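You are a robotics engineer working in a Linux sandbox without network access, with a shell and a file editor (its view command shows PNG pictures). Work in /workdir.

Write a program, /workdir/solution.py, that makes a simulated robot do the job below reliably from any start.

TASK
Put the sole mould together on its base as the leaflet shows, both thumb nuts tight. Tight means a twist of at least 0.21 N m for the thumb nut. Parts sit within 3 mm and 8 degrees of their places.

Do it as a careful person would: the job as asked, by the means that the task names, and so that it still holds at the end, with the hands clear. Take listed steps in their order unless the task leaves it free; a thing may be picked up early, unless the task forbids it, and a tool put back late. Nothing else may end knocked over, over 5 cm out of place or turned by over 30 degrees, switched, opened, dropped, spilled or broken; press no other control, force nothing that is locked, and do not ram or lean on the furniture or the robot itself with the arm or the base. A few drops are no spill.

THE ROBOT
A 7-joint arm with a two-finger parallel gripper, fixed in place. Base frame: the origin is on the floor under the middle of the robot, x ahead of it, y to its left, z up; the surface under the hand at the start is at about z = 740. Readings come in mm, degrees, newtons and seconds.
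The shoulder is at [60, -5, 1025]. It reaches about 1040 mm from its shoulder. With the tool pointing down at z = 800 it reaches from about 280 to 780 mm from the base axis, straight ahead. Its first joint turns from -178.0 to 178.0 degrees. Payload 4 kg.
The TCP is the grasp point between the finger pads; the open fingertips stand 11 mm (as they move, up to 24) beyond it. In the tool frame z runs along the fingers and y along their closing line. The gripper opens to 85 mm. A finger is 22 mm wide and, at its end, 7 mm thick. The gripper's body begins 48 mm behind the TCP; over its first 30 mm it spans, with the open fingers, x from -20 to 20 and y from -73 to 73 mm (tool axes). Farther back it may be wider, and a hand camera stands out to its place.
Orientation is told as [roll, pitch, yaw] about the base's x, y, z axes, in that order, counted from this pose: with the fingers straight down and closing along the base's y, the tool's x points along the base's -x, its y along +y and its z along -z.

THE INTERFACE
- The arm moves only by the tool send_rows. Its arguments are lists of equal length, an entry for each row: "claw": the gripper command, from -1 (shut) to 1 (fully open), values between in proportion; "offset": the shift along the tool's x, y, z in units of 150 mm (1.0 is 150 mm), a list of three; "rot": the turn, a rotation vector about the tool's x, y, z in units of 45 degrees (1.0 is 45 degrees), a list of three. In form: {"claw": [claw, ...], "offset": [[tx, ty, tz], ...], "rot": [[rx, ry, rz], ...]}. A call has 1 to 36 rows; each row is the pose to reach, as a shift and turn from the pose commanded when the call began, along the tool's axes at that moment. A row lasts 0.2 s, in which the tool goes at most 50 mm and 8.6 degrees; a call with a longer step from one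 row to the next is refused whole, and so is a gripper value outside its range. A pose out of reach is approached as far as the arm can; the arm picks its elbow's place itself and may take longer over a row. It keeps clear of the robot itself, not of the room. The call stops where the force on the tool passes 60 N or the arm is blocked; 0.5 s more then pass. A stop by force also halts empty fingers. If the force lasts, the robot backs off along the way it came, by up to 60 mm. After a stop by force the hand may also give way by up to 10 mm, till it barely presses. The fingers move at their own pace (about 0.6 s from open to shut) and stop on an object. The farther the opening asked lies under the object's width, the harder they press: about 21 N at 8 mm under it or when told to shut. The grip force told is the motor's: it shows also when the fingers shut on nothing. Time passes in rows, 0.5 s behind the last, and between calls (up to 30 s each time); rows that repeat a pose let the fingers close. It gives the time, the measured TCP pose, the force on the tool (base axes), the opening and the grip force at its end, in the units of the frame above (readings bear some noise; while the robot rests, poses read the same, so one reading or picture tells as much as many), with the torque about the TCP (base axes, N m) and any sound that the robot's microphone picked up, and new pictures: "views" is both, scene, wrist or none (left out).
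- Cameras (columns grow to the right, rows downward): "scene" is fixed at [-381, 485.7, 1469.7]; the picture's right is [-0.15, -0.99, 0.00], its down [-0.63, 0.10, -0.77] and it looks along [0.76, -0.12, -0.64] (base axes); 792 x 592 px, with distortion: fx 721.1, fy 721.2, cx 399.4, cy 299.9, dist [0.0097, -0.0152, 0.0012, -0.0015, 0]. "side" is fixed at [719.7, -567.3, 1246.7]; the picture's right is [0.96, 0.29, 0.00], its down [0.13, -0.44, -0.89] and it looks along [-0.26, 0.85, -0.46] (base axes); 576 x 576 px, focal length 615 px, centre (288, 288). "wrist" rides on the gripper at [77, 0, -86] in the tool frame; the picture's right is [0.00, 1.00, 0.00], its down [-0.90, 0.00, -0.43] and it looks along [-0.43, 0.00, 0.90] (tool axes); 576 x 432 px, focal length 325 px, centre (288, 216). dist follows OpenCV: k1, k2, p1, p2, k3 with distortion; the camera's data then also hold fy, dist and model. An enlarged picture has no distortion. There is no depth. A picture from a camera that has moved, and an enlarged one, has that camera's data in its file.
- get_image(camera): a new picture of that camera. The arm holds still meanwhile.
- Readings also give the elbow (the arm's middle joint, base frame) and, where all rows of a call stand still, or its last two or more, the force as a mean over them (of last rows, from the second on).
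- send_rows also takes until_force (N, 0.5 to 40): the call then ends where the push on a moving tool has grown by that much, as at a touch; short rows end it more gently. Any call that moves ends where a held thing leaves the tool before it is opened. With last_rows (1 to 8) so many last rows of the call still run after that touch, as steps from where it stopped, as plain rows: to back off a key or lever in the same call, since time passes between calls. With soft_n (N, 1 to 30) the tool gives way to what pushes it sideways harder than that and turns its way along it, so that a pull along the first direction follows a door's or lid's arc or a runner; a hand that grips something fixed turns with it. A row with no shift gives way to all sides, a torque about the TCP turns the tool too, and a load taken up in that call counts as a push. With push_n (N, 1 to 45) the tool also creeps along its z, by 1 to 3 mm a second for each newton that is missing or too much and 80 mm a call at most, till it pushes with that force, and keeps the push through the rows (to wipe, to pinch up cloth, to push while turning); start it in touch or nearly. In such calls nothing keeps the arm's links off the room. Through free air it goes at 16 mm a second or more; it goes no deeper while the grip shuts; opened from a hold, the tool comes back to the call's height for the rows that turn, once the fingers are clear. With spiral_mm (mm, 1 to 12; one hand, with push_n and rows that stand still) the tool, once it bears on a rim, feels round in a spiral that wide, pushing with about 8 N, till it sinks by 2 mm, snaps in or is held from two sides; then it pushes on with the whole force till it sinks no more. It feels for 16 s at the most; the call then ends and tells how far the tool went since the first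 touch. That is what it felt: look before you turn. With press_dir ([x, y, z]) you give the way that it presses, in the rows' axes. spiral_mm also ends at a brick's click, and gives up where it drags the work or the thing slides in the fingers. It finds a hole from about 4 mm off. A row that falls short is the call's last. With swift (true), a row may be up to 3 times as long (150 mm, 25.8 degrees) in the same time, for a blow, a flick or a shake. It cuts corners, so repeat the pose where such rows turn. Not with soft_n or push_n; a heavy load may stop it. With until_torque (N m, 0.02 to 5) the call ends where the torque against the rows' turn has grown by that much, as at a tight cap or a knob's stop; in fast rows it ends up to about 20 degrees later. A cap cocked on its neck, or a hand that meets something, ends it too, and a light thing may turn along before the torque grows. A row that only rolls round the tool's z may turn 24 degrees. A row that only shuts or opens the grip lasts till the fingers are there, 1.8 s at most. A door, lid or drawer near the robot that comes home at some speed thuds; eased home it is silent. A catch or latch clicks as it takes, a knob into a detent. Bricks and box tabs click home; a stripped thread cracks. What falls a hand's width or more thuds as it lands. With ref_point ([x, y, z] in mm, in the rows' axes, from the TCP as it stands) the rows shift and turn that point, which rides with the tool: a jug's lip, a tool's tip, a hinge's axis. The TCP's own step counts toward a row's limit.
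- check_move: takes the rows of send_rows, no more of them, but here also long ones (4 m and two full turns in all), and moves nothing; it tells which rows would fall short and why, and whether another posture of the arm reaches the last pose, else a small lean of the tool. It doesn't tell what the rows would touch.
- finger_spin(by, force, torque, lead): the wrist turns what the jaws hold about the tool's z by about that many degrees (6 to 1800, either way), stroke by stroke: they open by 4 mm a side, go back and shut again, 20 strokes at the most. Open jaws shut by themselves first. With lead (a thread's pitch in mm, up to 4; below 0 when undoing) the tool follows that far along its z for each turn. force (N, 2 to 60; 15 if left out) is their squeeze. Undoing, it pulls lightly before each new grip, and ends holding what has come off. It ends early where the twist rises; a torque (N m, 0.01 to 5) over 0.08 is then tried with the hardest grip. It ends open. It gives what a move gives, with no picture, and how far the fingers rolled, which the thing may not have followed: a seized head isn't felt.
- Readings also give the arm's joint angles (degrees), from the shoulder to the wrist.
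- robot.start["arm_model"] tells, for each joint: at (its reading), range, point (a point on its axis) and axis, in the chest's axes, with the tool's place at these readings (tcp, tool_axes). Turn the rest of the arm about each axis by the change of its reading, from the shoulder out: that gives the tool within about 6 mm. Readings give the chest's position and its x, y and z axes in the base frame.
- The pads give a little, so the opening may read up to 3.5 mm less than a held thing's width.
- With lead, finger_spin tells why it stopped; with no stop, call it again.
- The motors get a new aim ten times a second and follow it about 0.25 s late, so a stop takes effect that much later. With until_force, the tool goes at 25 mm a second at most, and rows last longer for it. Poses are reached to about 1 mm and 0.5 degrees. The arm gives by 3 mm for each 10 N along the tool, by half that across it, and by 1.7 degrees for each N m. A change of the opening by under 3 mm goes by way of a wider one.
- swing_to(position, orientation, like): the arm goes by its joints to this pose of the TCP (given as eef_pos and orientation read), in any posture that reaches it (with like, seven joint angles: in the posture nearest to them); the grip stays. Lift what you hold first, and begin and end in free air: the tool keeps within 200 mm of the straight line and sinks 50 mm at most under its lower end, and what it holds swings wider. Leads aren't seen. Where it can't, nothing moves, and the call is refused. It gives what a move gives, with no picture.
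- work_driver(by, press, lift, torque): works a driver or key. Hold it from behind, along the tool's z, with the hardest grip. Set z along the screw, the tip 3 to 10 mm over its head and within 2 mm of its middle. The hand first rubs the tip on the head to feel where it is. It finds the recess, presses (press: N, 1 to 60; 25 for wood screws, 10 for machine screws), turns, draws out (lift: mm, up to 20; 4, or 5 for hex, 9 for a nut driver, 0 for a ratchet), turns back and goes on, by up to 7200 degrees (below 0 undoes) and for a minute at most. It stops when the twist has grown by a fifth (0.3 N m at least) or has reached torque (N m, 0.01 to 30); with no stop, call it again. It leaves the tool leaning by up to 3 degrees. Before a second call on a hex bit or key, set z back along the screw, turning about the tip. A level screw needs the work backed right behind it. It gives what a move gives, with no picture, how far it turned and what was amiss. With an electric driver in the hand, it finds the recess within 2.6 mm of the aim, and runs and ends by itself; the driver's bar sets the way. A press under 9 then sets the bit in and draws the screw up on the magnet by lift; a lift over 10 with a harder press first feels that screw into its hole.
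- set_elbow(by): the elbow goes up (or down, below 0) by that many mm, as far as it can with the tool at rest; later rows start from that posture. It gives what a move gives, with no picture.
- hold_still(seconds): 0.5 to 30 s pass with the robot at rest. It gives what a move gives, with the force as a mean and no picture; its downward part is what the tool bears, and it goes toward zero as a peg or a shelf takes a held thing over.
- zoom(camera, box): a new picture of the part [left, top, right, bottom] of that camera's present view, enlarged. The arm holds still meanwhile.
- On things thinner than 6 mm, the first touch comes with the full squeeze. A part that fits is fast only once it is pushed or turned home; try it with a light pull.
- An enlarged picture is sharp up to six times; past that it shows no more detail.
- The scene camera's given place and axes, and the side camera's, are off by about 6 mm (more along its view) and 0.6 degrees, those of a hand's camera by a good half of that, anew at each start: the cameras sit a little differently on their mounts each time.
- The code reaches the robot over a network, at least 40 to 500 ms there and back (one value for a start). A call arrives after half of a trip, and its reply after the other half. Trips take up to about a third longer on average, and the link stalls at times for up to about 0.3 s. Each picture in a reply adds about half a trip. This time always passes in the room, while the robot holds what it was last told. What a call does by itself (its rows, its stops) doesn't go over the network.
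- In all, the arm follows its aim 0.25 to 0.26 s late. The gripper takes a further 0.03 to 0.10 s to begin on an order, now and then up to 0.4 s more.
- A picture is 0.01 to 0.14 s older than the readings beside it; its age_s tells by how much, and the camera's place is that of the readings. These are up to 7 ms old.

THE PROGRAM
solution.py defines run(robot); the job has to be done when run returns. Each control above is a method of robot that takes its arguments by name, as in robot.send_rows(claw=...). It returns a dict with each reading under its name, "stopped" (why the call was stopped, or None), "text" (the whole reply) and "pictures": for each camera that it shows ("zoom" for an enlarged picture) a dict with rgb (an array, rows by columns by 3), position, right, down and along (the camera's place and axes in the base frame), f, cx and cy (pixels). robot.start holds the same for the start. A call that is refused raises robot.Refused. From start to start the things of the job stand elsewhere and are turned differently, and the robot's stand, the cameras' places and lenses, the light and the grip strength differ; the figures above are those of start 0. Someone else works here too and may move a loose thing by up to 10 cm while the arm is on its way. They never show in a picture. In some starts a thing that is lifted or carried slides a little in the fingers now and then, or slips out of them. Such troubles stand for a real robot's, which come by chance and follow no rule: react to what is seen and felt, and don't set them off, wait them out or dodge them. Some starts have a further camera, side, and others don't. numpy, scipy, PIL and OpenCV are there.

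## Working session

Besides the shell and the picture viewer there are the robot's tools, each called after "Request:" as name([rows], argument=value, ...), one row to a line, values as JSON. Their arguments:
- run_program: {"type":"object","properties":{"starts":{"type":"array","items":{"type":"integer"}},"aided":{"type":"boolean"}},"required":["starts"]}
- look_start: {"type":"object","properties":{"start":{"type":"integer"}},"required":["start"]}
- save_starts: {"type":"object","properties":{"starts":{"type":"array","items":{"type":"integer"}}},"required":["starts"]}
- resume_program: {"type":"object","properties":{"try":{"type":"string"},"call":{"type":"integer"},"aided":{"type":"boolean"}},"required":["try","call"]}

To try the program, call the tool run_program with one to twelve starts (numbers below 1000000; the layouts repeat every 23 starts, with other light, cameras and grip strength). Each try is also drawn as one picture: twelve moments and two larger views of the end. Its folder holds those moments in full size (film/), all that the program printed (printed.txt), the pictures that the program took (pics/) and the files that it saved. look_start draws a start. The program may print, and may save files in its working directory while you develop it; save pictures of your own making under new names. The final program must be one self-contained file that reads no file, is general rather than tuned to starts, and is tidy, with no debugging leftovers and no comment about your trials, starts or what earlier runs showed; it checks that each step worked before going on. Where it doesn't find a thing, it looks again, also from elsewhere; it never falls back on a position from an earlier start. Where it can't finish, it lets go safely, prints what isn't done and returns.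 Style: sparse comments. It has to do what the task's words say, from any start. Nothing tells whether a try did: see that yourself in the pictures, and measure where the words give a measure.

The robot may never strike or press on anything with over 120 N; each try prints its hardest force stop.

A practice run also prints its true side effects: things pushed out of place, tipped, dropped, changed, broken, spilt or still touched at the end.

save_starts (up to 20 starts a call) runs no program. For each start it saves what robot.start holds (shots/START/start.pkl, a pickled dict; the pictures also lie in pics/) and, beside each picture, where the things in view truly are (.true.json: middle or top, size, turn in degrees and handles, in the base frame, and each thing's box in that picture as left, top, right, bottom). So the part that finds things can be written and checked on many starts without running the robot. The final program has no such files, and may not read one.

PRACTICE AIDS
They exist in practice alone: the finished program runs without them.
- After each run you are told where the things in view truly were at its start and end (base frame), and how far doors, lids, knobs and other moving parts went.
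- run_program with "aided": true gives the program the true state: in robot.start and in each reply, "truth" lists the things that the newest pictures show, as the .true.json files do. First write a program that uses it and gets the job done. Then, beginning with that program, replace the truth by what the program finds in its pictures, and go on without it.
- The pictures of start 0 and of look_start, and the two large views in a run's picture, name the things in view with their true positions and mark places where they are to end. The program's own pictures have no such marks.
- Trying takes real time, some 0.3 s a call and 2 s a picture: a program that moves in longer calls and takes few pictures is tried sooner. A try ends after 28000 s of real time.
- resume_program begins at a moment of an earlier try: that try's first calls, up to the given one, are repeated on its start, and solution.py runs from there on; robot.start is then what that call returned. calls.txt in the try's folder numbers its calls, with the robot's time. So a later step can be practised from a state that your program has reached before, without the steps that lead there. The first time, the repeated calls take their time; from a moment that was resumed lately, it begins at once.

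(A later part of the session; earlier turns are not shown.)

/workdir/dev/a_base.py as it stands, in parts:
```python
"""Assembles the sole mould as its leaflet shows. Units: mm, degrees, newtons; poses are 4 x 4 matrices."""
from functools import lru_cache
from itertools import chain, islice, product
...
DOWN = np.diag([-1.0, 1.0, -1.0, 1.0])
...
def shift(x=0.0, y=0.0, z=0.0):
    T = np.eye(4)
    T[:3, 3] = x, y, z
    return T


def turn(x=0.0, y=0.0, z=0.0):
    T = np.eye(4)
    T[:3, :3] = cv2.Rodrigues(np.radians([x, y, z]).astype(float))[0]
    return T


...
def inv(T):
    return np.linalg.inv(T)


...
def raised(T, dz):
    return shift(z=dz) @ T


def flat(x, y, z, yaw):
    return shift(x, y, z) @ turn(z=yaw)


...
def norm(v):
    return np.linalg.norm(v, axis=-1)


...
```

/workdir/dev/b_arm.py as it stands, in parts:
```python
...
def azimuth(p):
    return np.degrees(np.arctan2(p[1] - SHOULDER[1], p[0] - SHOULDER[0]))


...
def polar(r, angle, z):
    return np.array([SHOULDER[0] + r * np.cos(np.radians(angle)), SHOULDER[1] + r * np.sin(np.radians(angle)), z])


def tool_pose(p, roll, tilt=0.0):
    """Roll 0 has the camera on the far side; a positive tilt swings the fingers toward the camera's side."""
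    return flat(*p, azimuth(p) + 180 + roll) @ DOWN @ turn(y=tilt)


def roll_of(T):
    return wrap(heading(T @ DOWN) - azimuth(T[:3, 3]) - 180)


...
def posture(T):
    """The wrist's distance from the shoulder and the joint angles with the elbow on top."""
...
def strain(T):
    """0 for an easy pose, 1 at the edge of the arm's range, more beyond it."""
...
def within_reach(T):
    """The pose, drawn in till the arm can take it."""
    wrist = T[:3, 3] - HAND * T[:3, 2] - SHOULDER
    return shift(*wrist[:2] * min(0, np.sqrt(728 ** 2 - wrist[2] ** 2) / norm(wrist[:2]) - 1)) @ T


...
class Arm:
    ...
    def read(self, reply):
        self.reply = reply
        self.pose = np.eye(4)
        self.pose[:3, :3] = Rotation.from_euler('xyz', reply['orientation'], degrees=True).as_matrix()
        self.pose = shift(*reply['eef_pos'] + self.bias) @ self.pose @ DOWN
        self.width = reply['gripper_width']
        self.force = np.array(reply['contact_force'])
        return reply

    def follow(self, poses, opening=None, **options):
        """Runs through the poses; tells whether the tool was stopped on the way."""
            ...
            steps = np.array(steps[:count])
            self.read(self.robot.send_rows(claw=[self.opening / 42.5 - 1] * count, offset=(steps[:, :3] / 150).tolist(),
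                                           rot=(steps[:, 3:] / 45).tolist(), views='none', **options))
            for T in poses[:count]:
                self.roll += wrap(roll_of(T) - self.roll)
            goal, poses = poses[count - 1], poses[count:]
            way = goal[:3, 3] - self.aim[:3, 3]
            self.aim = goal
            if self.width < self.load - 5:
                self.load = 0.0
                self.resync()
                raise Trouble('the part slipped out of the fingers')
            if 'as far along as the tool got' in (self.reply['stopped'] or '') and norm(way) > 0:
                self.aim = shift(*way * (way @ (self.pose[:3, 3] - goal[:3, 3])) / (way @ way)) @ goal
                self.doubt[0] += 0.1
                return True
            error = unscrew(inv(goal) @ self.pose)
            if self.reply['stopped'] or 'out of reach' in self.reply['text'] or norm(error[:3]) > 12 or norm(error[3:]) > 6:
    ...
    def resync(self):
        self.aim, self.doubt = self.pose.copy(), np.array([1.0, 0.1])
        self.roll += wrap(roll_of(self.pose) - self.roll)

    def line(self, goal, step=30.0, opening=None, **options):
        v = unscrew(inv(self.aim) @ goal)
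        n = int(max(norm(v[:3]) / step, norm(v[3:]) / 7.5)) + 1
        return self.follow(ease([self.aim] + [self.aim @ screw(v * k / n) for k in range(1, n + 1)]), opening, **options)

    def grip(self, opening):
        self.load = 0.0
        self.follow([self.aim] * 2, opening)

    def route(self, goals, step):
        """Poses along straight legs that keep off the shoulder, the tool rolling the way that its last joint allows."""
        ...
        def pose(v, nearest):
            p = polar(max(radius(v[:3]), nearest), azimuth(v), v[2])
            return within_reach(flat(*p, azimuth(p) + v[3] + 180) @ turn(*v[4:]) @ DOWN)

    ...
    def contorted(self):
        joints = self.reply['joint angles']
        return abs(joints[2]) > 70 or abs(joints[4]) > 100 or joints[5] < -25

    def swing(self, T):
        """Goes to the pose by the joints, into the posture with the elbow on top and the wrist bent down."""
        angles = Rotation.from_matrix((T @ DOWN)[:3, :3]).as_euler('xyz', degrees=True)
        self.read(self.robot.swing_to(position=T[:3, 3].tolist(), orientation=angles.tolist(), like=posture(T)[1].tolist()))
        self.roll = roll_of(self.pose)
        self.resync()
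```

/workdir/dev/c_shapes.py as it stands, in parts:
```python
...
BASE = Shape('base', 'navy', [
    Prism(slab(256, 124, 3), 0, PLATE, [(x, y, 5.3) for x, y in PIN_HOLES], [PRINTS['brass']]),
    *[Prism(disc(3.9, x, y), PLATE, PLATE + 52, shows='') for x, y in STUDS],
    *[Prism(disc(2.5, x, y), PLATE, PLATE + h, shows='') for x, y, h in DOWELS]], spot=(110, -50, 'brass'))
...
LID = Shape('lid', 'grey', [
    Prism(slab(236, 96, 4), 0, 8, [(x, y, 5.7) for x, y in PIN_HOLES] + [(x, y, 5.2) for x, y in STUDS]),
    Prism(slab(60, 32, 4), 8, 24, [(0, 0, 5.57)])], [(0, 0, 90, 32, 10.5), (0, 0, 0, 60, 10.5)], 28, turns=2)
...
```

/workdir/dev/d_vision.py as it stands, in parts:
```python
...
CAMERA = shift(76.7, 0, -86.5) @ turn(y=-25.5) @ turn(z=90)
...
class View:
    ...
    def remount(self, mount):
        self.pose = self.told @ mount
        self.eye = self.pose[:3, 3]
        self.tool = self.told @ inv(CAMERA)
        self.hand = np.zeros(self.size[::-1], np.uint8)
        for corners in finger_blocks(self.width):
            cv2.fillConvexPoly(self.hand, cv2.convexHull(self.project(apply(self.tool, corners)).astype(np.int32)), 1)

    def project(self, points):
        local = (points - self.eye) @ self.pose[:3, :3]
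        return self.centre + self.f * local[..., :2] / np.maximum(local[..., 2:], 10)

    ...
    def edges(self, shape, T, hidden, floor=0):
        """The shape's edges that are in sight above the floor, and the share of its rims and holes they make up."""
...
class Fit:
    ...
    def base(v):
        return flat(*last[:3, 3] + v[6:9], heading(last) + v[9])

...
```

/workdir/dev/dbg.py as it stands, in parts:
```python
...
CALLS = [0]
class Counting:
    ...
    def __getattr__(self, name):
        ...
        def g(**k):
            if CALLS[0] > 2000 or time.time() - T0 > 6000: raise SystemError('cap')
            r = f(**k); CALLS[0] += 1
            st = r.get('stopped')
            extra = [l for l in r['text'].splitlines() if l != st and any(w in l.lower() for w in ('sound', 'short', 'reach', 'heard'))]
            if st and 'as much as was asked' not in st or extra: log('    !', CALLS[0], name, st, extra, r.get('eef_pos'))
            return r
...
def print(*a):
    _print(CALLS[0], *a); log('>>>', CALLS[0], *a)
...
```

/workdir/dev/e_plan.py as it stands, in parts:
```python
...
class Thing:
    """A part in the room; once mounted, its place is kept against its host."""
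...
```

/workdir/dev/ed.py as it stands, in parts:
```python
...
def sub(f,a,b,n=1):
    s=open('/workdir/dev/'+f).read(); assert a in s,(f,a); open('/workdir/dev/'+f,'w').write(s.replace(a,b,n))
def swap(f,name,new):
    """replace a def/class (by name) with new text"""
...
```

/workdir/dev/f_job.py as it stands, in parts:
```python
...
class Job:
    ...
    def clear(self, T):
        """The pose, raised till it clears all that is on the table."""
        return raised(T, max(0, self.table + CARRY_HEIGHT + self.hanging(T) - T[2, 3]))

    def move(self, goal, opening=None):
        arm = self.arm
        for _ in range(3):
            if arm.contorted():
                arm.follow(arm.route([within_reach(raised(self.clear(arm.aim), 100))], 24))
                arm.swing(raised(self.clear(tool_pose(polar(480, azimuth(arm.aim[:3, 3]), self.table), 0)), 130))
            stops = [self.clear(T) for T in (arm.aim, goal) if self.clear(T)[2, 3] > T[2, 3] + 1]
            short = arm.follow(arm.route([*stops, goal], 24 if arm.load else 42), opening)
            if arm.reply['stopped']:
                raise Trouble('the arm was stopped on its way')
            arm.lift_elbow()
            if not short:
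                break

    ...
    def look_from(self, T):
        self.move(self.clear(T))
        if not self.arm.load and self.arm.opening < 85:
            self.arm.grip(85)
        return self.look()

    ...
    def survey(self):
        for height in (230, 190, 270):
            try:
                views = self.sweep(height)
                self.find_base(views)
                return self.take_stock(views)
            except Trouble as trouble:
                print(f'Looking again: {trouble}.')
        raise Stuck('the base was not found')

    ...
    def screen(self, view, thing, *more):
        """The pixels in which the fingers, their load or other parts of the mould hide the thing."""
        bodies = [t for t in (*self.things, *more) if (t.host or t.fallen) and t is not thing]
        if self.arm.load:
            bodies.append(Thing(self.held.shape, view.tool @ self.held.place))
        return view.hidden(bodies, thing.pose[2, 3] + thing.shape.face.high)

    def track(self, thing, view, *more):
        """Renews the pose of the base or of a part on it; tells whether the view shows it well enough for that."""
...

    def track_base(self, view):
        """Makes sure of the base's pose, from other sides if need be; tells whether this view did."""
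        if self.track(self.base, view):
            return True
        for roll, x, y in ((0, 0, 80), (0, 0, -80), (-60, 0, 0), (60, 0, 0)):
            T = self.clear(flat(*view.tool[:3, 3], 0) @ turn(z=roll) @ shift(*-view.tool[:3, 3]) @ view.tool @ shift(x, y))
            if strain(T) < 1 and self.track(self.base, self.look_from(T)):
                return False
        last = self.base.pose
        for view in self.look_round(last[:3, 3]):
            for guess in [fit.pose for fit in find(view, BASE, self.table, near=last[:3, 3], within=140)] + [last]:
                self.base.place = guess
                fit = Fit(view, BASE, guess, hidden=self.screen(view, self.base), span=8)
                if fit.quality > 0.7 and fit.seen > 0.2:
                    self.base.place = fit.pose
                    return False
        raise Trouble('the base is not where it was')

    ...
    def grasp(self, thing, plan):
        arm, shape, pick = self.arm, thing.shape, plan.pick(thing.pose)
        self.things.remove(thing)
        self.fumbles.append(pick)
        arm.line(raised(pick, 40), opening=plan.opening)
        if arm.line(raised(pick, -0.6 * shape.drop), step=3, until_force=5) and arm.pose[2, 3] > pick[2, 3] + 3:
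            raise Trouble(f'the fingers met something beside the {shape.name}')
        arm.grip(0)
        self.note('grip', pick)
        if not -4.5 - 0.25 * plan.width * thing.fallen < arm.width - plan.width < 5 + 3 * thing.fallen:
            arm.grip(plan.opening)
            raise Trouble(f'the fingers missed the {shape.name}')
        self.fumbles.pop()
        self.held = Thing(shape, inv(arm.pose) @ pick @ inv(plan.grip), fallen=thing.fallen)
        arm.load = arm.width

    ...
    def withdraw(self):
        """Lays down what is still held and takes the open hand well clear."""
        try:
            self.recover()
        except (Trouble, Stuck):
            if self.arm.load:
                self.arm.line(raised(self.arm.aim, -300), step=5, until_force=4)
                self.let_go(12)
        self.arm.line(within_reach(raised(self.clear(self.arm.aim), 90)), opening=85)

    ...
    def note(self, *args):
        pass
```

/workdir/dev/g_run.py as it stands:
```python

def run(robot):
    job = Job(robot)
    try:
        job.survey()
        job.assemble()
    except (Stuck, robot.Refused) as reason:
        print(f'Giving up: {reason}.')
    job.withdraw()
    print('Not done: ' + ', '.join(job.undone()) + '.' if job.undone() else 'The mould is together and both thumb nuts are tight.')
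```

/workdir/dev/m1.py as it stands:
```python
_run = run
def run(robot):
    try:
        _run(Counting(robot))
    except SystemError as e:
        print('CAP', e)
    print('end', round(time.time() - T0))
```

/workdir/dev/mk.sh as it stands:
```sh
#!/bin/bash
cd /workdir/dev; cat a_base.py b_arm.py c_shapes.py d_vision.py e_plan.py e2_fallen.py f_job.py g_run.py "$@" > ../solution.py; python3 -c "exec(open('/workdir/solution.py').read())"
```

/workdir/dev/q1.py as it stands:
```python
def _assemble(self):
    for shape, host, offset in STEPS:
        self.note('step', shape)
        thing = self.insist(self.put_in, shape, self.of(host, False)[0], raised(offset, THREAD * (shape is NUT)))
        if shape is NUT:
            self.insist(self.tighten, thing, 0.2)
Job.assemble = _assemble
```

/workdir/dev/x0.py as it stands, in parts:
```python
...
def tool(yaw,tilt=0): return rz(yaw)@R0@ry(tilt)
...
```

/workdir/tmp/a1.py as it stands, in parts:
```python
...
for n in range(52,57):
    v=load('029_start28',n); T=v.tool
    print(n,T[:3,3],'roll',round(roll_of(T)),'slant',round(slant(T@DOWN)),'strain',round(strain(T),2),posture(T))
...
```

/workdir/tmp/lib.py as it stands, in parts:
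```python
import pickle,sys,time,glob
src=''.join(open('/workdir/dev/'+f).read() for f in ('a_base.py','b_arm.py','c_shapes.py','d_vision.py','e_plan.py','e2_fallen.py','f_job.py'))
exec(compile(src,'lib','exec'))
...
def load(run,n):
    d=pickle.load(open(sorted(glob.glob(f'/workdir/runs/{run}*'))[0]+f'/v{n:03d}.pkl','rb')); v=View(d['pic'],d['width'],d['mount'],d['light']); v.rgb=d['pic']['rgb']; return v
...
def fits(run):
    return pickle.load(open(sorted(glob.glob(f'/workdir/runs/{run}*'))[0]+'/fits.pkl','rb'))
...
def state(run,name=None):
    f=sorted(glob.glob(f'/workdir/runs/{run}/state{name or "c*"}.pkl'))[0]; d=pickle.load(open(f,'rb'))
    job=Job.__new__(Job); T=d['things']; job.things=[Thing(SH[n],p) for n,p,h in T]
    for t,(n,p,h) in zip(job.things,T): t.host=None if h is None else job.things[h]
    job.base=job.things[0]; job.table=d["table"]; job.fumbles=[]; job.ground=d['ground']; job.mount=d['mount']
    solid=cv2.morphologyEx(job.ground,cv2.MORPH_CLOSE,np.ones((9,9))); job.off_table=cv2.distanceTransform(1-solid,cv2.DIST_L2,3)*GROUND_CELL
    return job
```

```bash
cd /workdir/dev; mkdir -p old4; cp *.py old4/; cat > /tmp/x.py <<'EOF'
from ed import *
swap('b_arm.py','swing','''
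    def swing(self, T):
        """Goes to the pose by the joints, with the elbow on top and the wrist bent down; tells whether there was a way."""
        angles = Rotation.from_matrix((T @ DOWN)[:3, :3]).as_euler('xyz', degrees=True)
        try:
            self.read(self.robot.swing_to(position=T[:3, 3].tolist(), orientation=angles.tolist(), like=posture(T)[1].tolist()))
        except self.robot.Refused:
            return False
        self.roll = roll_of(self.pose)
        self.resync()
        return True
''')
sub('f_job.py','''                arm.follow(arm.route([within_reach(raised(self.clear(arm.aim), 100))], 24))
                arm.swing(raised(self.clear(tool_pose(polar(480, azimuth(arm.aim[:3, 3]), self.table), 0)), 130))
''','''                self.unwind()
''')
sub('f_job.py','''    def move(self, goal, opening=None):
''','''    def unwind(self):
        """Brings a contorted arm back into its plain posture, high over the table."""
        arm = self.arm
        arm.follow(arm.route([within_reach(raised(self.clear(arm.aim), 100))], 24))
        plain = [raised(self.clear(tool_pose(polar(r, azimuth(arm.aim[:3, 3]), self.table), 0)), 130) for r in (480, 600)]
        for T in [arm.aim] * (strain(arm.aim) < 0.8) + plain:
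            if arm.swing(T) and not arm.contorted():
                break

    def move(self, goal, opening=None):
''')
sub('f_job.py','''        for roll, x, y in ((0, 0, 80), (0, 0, -80), (-60, 0, 0), (60, 0, 0)):
            T = self.clear(flat(*view.tool[:3, 3], 0) @ turn(z=roll) @ shift(*-view.tool[:3, 3]) @ view.tool @ shift(x, y))
            if strain(T) < 1 and self.track(self.base, self.look_from(T)):
                return False
''','''        for T in self.glimpses(view)[:4]:
            if self.track(self.base, self.look_from(T)):
                return False
''')
sub('f_job.py','''    def track_base(self, view):
''','''    def glimpses(self, view):
        """Poses of the tool near this view's from which the base shows past the load, the best first."""
        rated, wrist = [], posture(view.tool)[1][4]
        for x, y, z, roll in product((-110, -55, 0, 55, 110), (-110, -55, 0, 55, 110), (0, 60), (0, -40, 40)):
            T = self.clear(flat(*view.tool[:3, 3] + [x, y, z], roll) @ shift(*-view.tool[:3, 3]) @ view.tool)
            if strain(T) < 0.9 and abs(posture(T)[1][4] - wrist) < 45 and self.relief_outside(T) < 5:
                other = view.moved(T)
                seen = other.edges(BASE, self.base.pose, self.screen(other, self.base))[1]
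                rated.append((norm([x, y, z, 2 * roll]) / 1000 - min(seen, 0.35), T))
        return [T for _, T in sorted(rated, key=lambda option: option[0])]

    def track_base(self, view):
''')
sub('f_job.py'," and self.relief_outside(T) < 5:",":")
sub('d_vision.py','''    def project(self, points):
''','''    def moved(self, tool):
        """The view's geometry as it would be with the tool at another pose."""
        other = copy(self)
        other.told = tool @ CAMERA
        other.remount(inv(self.told) @ self.pose)
        return other

    def project(self, points):
''')
sub('a_base.py','from functools','from copy import copy\nfrom functools')
sub('f_job.py','''            except Trouble as trouble:
                print(f'Trying again: {trouble}.')''','''            except (Trouble, self.robot.Refused) as trouble:
                print(f'Trying again: {trouble}.')''')
sub('f_job.py','''        except (Trouble, Stuck):
            if self.arm.load:''','''        except (Trouble, Stuck, self.robot.Refused):
            if self.arm.load:''')
sub('dbg.py',"st = r.get('stopped')","st = r.get('stopped'); open('joints.txt', 'a').write(f\"{CALLS[0]} {name} {r.get('eef_pos')} {r.get('joint angles')} {r.get('gripper_width')} {r.get('contact_force')}\\n\")")
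EOF
PYTHONPATH=. python3 /tmp/x.py; cd /workdir/tmp; cat > a2.py <<'EOF'
from lib import *
import types
job=state('029_start28','12'); v=load('029_start28',53)
F=[f for f in fits('029_start28') if f['what']=='held'][-1]
job.things=[t for t in job.things if t.shape is not LID]
job.arm=types.SimpleNamespace(load=60); job.held=Thing(LID,inv(v.tool)@F['pose'])
t=time.time(); G=job.glimpses(v); print(time.time()-t,len(G))
for T in G[:6]:
    o=v.moved(T); print(T[:3,3]-v.tool[:3,3],roll_of(T),strain(T),o.edges(BASE,job.base.pose,job.screen(o,job.base))[1],posture(T)[1])
EOF
OMP_NUM_THREADS=1 python3 a2.py; cd /workdir/runs; grep -H "held thing left" 02[789]*/log.txt | cut -c1-70,130-200; grep -H " slid " 02[789]*/log.txt | cut -c1-140
```

```text
0.884347677230835 107
[-110.   -110.      1.21] 45.29878729926179 0.648838135763566 0.4534313725490196 [ -4.56  25.36   0.   130.11 -70.95  31.41 132.01]
[  0.   -55.     1.21] 43.225941764848244 0.34041589122299315 0.23774509803921567 [  4.13  34.1    0.   109.86 -58.62  32.35 108.69]
[-110. -110.   60.] 45.29878729926179 0.2322278823741831 0.3382352941176471 [ -4.56  16.62   0.   126.1  -54.29  37.35 111.92]
[ -55.   -110.      1.21] 47.40281859584371 0.4538788164627233 0.27205882352941174 [ -3.87  29.56   0.   120.26 -63.16  33.32 122.07]
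[-55.     0.     1.21] 35.07546827407759 0.6315332815150121 0.2034313725490196 [ 13.16  30.28   0.   118.61 -70.26  25.72 113.38]
[-55. -55.  60.] 40.97252462284126 0.1845970090879286 0.24509803921568626 [  4.75  22.2    0.   116.61 -52.38  34.95 100.63]
027_start0/log.txt:    ! 90 send_rows stopped in row 15: the held thin [] [479.1, 411.2, 849.2]
027_start0/log.txt:    ! 246 send_rows stopped in row 1: the held thin [] [460.8, 272.5, 839.8]
027_start10/log.txt:    ! 474 send_rows stopped in row 5: the held thie [] [487.2, 265.6, 850.9]
027_start12/log.txt:    ! 103 send_rows stopped in row 10: the held thne [] [100.0, 687.9, 848.8]
028_start26/log.txt:    ! 79 send_rows stopped in row 6: the held thin [] [362.1, 572.8, 804.0]
028_start27/log.txt:    ! 224 send_rows stopped in row 8: the held thie [] [420.0, -289.7, 862.8]
028_start37/log.txt:    ! 223 send_rows stopped in row 12: the held thne [] [204.8, 501.0, 864.8]
028_start37/log.txt:    ! 324 send_rows stopped in row 17: the held thne [] [406.7, 287.6, 850.5]
028_start41/log.txt:    ! 337 send_rows stopped in row 4: the held thie [] [637.8, 122.7, 834.3]
029_start30/log.txt:    ! 227 send_rows stopped in row 8: the held thie [] [611.6, 426.9, 881.8]
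029_start48/log.txt:    ! 55 send_rows stopped in row 7: the held thin [] [431.7, 97.8, 851.1]
029_start48/log.txt:    ! 304 send_rows stopped in row 7: the held thie [] [626.6, 158.0, 864.5]
029_start48/log.txt:    ! 341 send_rows stopped in row 7: the held thie [] [615.7, 69.5, 854.0]
029_start70/log.txt:    ! 39 send_rows stopped in row 12: the held thie ['heard: thud'] [500.5, 290.1, 852.6]
029_start70/log.txt:    ! 143 send_rows stopped in row 7: the held thie [] [209.1, 500.5, 852.9]
029_start70/log.txt:    ! 163 send_rows stopped in row 9: the held thie ['heard: thud'] [261.8, 495.3, 855.5]
027_start0/log.txt:242 slid    v53 blue side frame q0.75 u0.75 s0.53 [-4.1  0.  -0.6  0.8  1.3 -0.9]
027_start12/log.txt: 43 slid    v16 waist insert q0.60 u0.54 s0.82 [ 0.8  0.  -2.5  1.2 10.1 -0.6]
027_start12/log.txt: 43 slid    v16 waist insert q0.63 u0.70 s0.83 [ 2.9 -0.3 -2.   0.3  2.2 -0.9]
027_start12/log.txt: 43 slid    v16 waist insert q0.95 u0.96 s0.82 [ 2.7 -0.2 -2.2  0.7  4.3 -1. ]
027_start12/log.txt: 43 slid    v16 waist insert q0.95 u0.96 s0.81 [ 2.6 -0.2 -2.4  0.4  4.  -0.9]
027_start12/log.txt: 43 slid    v16 waist insert q0.95 u0.96 s0.82 [ 3.4 -0.3 -1.2  0.6  3.3 -0.9]
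027_start12/log.txt:127 slid    v32 ball insert q0.95 u0.96 s0.79 [-0.2 -0.1 -1.1 -0.7  1.9  0.1]
027_start12/log.txt:127 slid    v32 ball insert q0.95 u0.96 s0.79 [ 0.1 -0.1 -1.3 -0.6  0.5  0. ]
028_start27/log.txt:284 slid    v63 lid q0.89 u0.92 s0.55 [ 1.5  0.  -1.   0.3 -5.6  0.3]
028_start27/log.txt:284 slid    v63 lid q0.98 u0.99 s0.55 [ 1.5  0.  -1.2  0.3 -5.6  0.3]
028_start27/log.txt:284 slid    v63 lid q0.99 u0.99 s0.55 [ 1.5  0.  -1.4  0.2 -5.7  0.2]
028_start27/log.txt:284 slid    v63 lid q1.00 u1.00 s0.55 [ 1.5  0.  -1.6  0.2 -5.9  0.2]
028_start27/log.txt:>>> 284 Trying again: the lid has slid in the fingers.
028_start31/log.txt: 37 slid    v15 waist insert q0.98 u0.99 s0.81 [ 2.8 -0.4 -0.2  0.5  1.7 -0.9]
029_start33/log.txt:162 slid    v41 size plug q1.00 u0.97 s0.57 [-0.   1.7 -2.6 -0.3 -0.7  0. ]
029_start42/log.txt:187 slid    v41 guide pin q0.67 u0.69 s0.68 [0.6 2.6 0.2 3.1 0.4 0. ]
029_start42/log.txt:257 slid    v50 blue side frame q0.89 u0.87 s0.54 [-0.8  1.1  1.1  1.2  1.3  0.3]
029_start42/log.txt:257 slid    v50 blue side frame q0.90 u0.88 s0.53 [-1.3  1.3  2.2  1.6  2.4  0.2]
029_start46/log.txt:240 slid    v54 blue side frame q0.90 u0.86 s0.61 [-0.8  0.3 -0.7  1.5  0.4  0.3]
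```

```bash
cd /workdir/dev; cat > e13.py <<'EOF'
def run(robot):
    arm = Arm(robot); arm.opening = 35.6
    arm.line(shift(DX, 0, 0) @ arm.aim)
    arm.grip(OPEN); print(arm.width, arm.reply['grip_force'])
    up = raised(arm.aim, 850.5 - arm.aim[2, 3])
    try:
        arm.follow(arm.route([up, shift(240, 60, 0) @ up], 24))
    except Trouble as e: print(e)
    print(arm.reply['stopped'], arm.pose[:3, 3], arm.width, arm.reply['grip_force'], [l for l in arm.reply['text'].splitlines() if 'heard' in l])
    print([l for l in robot.hold_still(seconds=2)['text'].splitlines() if 'heard' in l])
EOF
echo "OPEN, DX = 0, 0.3" > p.py; ./mk.sh e13.py p.py
```

```text
(no output)
```

Request:
resume_program(try="029_start70", call=141)

```text
start 70: the program ran to its end; ended at 264 s after 4 calls; force stops 0; side effects: none; picture: runs/031_start70/film.png
truly, at the start (base frame, mm): mould base middle [483.0, 538.0, 776.0], turned -23.0 degrees; heel insert middle [332.0, 474.0, 746.0], turned 4.0 degrees; waist insert middle [527.0, 142.0, 746.0], turned -80.0 degrees; ball insert middle [403.0, 379.0, 746.0], turned -109.0 degrees; toe insert middle [297.0, 384.0, 746.0], turned 132.0 degrees; heel core middle [190.0, 494.0, 744.0], turned -69.0 degrees; size plug middle [236.0, 443.0, 750.0], turned 62.0 degrees; guide pin middle [559.0, 312.0, 769.0], turned -47.0 degrees; guide pin middle [593.0, 275.0, 769.0], turned -47.0 degrees; guide pin middle [627.0, 238.0, 769.0], turned -47.0 degrees; guide pin middle [661.0, 202.0, 769.0], turned -47.0 degrees; side frame middle [205.0, 652.0, 752.0], turned -48.0 degrees; side frame middle [297.0, 775.0, 752.0], turned 168.0 degrees; mould lid middle [773.0, 328.0, 752.0], turned -136.0 degrees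; sprue bush middle [419.0, 240.0, 753.0], turned 129.0 degrees; washer middle [539.0, 259.0, 769.0], turned -47.0 degrees
truly, at the end (base frame, mm): mould base middle [483.0, 538.0, 776.0], turned -23.0 degrees; heel insert middle [337.0, 467.0, 746.0], turned 4.0 degrees; waist insert middle [511.0, 225.0, 746.0], turned -139.0 degrees; ball insert middle [403.0, 379.0, 746.0], turned -109.0 degrees; toe insert middle [297.0, 384.0, 746.0], turned 132.0 degrees; heel core middle [190.0, 494.0, 744.0], turned -69.0 degrees; size plug middle [236.0, 443.0, 750.0], turned 62.0 degrees; guide pin middle [559.0, 312.0, 769.0], turned -47.0 degrees; guide pin middle [593.0, 275.0, 769.0], turned -47.0 degrees; guide pin middle [627.0, 238.0, 769.0], turned -47.0 degrees; guide pin middle [661.0, 202.0, 769.0], turned -47.0 degrees; side frame middle [205.0, 652.0, 752.0], turned -48.0 degrees; side frame middle [297.0, 775.0, 752.0], turned 168.0 degrees; mould lid middle [773.0, 328.0, 752.0], turned -136.0 degrees; sprue bush middle [419.0, 240.0, 753.0], turned 129.0 degrees; washer middle [539.0, 259.0, 769.0], turned -47.0 degrees
0.0 28.6
None [386.3 378.6 850.8] 0.0 28.8 []
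[]
```

```bash
cd /workdir/dev; echo "OPEN, DX = 16.8, 0.3" > p.py; ./mk.sh e13.py p.py
```

```text
(no output)
```

Request:
resume_program(try="029_start70", call=141)

```text
start 70: the program ran to its end; ended at 263 s after 4 calls; force stops 0; side effects: none; picture: runs/032_start70/film.png
truly, at the start (base frame, mm): mould base middle [483.0, 538.0, 776.0], turned -23.0 degrees; heel insert middle [332.0, 474.0, 746.0], turned 4.0 degrees; waist insert middle [527.0, 142.0, 746.0], turned -80.0 degrees; ball insert middle [403.0, 379.0, 746.0], turned -109.0 degrees; toe insert middle [297.0, 384.0, 746.0], turned 132.0 degrees; heel core middle [190.0, 494.0, 744.0], turned -69.0 degrees; size plug middle [236.0, 443.0, 750.0], turned 62.0 degrees; guide pin middle [559.0, 312.0, 769.0], turned -47.0 degrees; guide pin middle [593.0, 275.0, 769.0], turned -47.0 degrees; guide pin middle [627.0, 238.0, 769.0], turned -47.0 degrees; guide pin middle [661.0, 202.0, 769.0], turned -47.0 degrees; side frame middle [205.0, 652.0, 752.0], turned -48.0 degrees; side frame middle [297.0, 775.0, 752.0], turned 168.0 degrees; mould lid middle [773.0, 328.0, 752.0], turned -136.0 degrees; sprue bush middle [419.0, 240.0, 753.0], turned 129.0 degrees; washer middle [539.0, 259.0, 769.0], turned -47.0 degrees
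truly, at the end (base frame, mm): mould base middle [483.0, 538.0, 776.0], turned -23.0 degrees; heel insert middle [337.0, 467.0, 746.0], turned 4.0 degrees; waist insert middle [511.0, 225.0, 746.0], turned -139.0 degrees; ball insert middle [403.0, 379.0, 746.0], turned -109.0 degrees; toe insert middle [297.0, 384.0, 746.0], turned 132.0 degrees; heel core middle [190.0, 494.0, 744.0], turned -69.0 degrees; size plug middle [236.0, 443.0, 750.0], turned 62.0 degrees; guide pin middle [559.0, 312.0, 769.0], turned -47.0 degrees; guide pin middle [593.0, 275.0, 769.0], turned -47.0 degrees; guide pin middle [627.0, 238.0, 769.0], turned -47.0 degrees; guide pin middle [661.0, 202.0, 769.0], turned -47.0 degrees; side frame middle [205.0, 652.0, 752.0], turned -48.0 degrees; side frame middle [297.0, 775.0, 752.0], turned 168.0 degrees; mould lid middle [773.0, 328.0, 752.0], turned -136.0 degrees; sprue bush middle [419.0, 240.0, 753.0], turned 129.0 degrees; washer middle [539.0, 259.0, 769.0], turned -47.0 degrees
16.8 0.1
None [386.2 378.9 851.1] 16.8 0.0 []
[]
```

```bash
cd /workdir/runs; for d in 027_start0 027_start10 027_start12 028_start26 028_start27 028_start37 028_start41 029_start30 029_start48 029_start70; do echo "$d $(grep -m1 ' grip ' $d/log.txt | sed 's/.* w //' )"; grep -E "heard|held thing|^ *[0-9]+ (found|seen)" $d/log.txt | grep -B1 -A2 "held thing" | sed 's/send_rows stopped in//; s/: the held thing left the tool; the commanded pose is now the measured one//' | grep -v '^--' | cut -c1-110; done; grep -m1 ' grip ' 029*/log.txt | sed 's/:.* w / /' | awk '{print $1,$3}' | tr '\n' ' '
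```

```text
027_start0 36.5 21.2 t 86.5
 86 seen    v24 ball insert [-0.2 -0.  -0. ] [471.  511.7 740. ]
    ! 90  row 15 [] [479.1, 411.2, 849.2]
 98 found   v27 ball insert 0.98 [471.4 460.3 745.7] 1
106 seen    v31 ball insert [-0.   0.2  0. ] [471.3 460.3 740. ]
237 seen    v52 blue side frame [-0.3  0.2 -0.2] [242.2 497.9 740. ]
    ! 246  row 1 [] [460.8, 272.5, 839.8]
256 found   v57 blue side frame
272 found   v65 blue side frame 0.59 [458.7 296.9 793. ] 112 0.60 [458.7 296.9 793. ] 112
027_start10 36.4 41.1 t 74.7
468 seen    v102 washer [ 0.2 -0.5 -4. ] [588.9  36.5 738.9]
    ! 474  row 5 [] [487.2, 265.6, 850.9]
482 found   v106 washer 0.97 [483.3 260.9 741.4] 1
503 seen    v110 washer [ 0.1 -1.2 -5. ] [502.1 159.7 738.9]
027_start12 36.9 35.9 t 101.4
 99 seen    v24 ball insert [-0.4  0.3 -0.1] [ 10.6 756.5 739.7]
    ! 103  row 10 [] [100.0, 687.9, 848.8]
112 found   v27 ball insert 0.96 [ 67.1 784.9 744.8] 0
120 seen    v31 ball insert [0.5 0.7 0.1] [ 66.1 784.8 739.7]
028_start26 36.9 28.8 t 85.4
 72 seen    v22 toe insert [ 0.  -0.1 -0.2] [202.4 554.5 739.6]
    ! 79  row 6 [] [362.1, 572.8, 804.0]
 89 found   v27 toe insert 0.94 [363.7 593.5 765.3] 0
111 seen    v31 toe insert [-0.1 -0.7  0.1] [262.2 488.9 739.6]
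028_start27 36.9 44.8 t 89.1
220 seen    v48 blue side frame [ 0.2  0.2 -0. ] [ 461.4 -248.4  739.9]
    ! 224  row 8 [] [420.0, -289.7, 862.8]
232 found   v51 blue side frame 0.98 [ 467.  -251.   751.3] 0
240 seen    v55 blue side frame [ 0.2 -0.1  0.1] [ 462.9 -250.1  739.9]
028_start37 37.0 21.9 t 90.0
219 seen    v46 blue side frame [-0.2 -0.4  0. ] [ 81.6 589.7 740. ]
    ! 223  row 12 [] [204.8, 501.0, 864.8]
232 found   v49 blue side frame 0.93 [111.1 562.1 752.1] 0
240 seen    v53 blue side frame [ 0.  -0.3 -0. ] [114.2 559.2 740. ]
320 seen    v69 washer [-1.   0.6  0.7] [468.6  19.9 767.3]
    ! 324  row 17 [] [406.7, 287.6, 850.5]
332 found   v72 washer 1.00 [347.5 215.1 742.1] 1
340 seen    v76 washer [-0.3  0.1 -0.2] [347.6 214.7 740. ]
028_start41 0.0 21.0 t 75.2
333 seen    v70 washer [-1.5 -0.9 -2.4] [637.2 119.8 767.9]
    ! 337  row 4 [] [637.8, 122.7, 834.3]
345 found   v73 washer 0.98 [651.3 119.5 766.7] 25
367 seen    v77 washer [0.4 0.4 0. ] [620.4   0.4 740.6]
029_start30 36.6 21.7 t 84.6
223 seen    v48 guide pin [ 0.3  0.  -5.7] [656.5 418.2 744.2]
    ! 227  row 8 [] [611.6, 426.9, 881.8]
237 seen    v52 guide pin [ 0.2 -0.1 -5.7] [656.4 418.  744.2]
254 seen    v55 guide pin [ 0.2 -0.1 -5.7] [705.7 410.  744.2]
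029_start48 36.9 23.7 t 75.3
 51 seen    v19 heel insert [-0.2  0.3  0.1] [432.5  82.4 740.1]
    ! 55  row 7 [] [431.7, 97.8, 851.1]
 63 found   v22 heel insert 0.99 [424.1  55.9 746.2] 0
 71 seen    v26 heel insert [-0.3  0.2  0. ] [426.   58.5 740.1]
300 seen    v66 sprue bush [-0.2  0.3  0. ] [645.5 124.4 740.1]
    ! 304  row 7 [] [626.6, 158.0, 864.5]
312 found   v69 sprue bush 0.88 [662.7 124.7 751.3] 90
    ! 341  row 7 [] [615.7, 69.5, 854.0]
349 found   v78 sprue bush 0.88 [595.  -19.6 747.1] 56
370 seen    v82 sprue bush [-0.6  0.9  0. ] [619.4   0.9 740.1]
029_start70 37.1 35.9 t 78.1
 35 seen    v16 waist insert [0.8 0.2 0. ] [527.7 141.3 739.9]
    ! 39  row 12 ['heard: thud'] [500.5, 290.1, 852.6]
 47 found   v19 waist insert 0.97 [515.1 176.6 746. ] 1
 57 seen    v23 waist insert [0.2 0.  0.1] [517.5 177.9 739.9]
139 seen    v35 heel core [-0.1 -0.4 -0.5] [190.6 493.  739.9]
    ! 143  row 7 [] [209.1, 500.5, 852.9]
151 found   v38 heel core 0.96 [207.7 475.  744.6] 1
159 seen    v42 heel core [ 0.1 -0.2  0.6] [208.  475.  739.9]
    ! 163  row 9 ['heard: thud'] [261.8, 495.3, 855.5]
    ! 164 send_rows None ['heard: thud, thud'] [259.6, 495.8, 855.4]
171 found   v45 heel core
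029_start28/log.txt 22.1 029_start29/log.txt 35.4 029_start30/log.txt 21.7 029_start32/log.txt 28.5 029_start33/log.txt 35.4 029_start36/log.txt 41.6 029_start40/log.txt 44.1 029_start42/log.txt 38.6 029_start46/log.txt 21.3 029_start48/log.txt 23.7 029_start61/log.txt 39.7 029_start70/log.txt 35.9 
```

```bash
cd /workdir/dev; cat > /tmp/x.py <<'EOF'
from ed import *
sub('f_job.py','''        arm.grip(0)
        self.note('grip', pick)
        if not -4.5 - 0.25 * plan.width * thing.fallen < arm.width - plan.width < 5 + 3 * thing.fallen:
''','''        arm.grip(0 if thing.fallen or shape.reach > 50 else plan.width - 3.5)
        self.note('grip', pick)
        if arm.squeeze < 2 or not -4.5 - 0.25 * plan.width * thing.fallen < arm.width - plan.width < 5 + 3 * thing.fallen:
''')
sub('b_arm.py',"        self.width = reply['gripper_width']\n","        self.width, self.squeeze = reply['gripper_width'], reply['grip_force']\n")
sub('b_arm.py',"            if self.width < self.load - 5:\n","            if self.load and (self.width < self.load - 5 or self.squeeze < 2):\n")
EOF
PYTHONPATH=. python3 /tmp/x.py; ./mk.sh dbg.py q1.py m1.py
```

```text
(no output)
```

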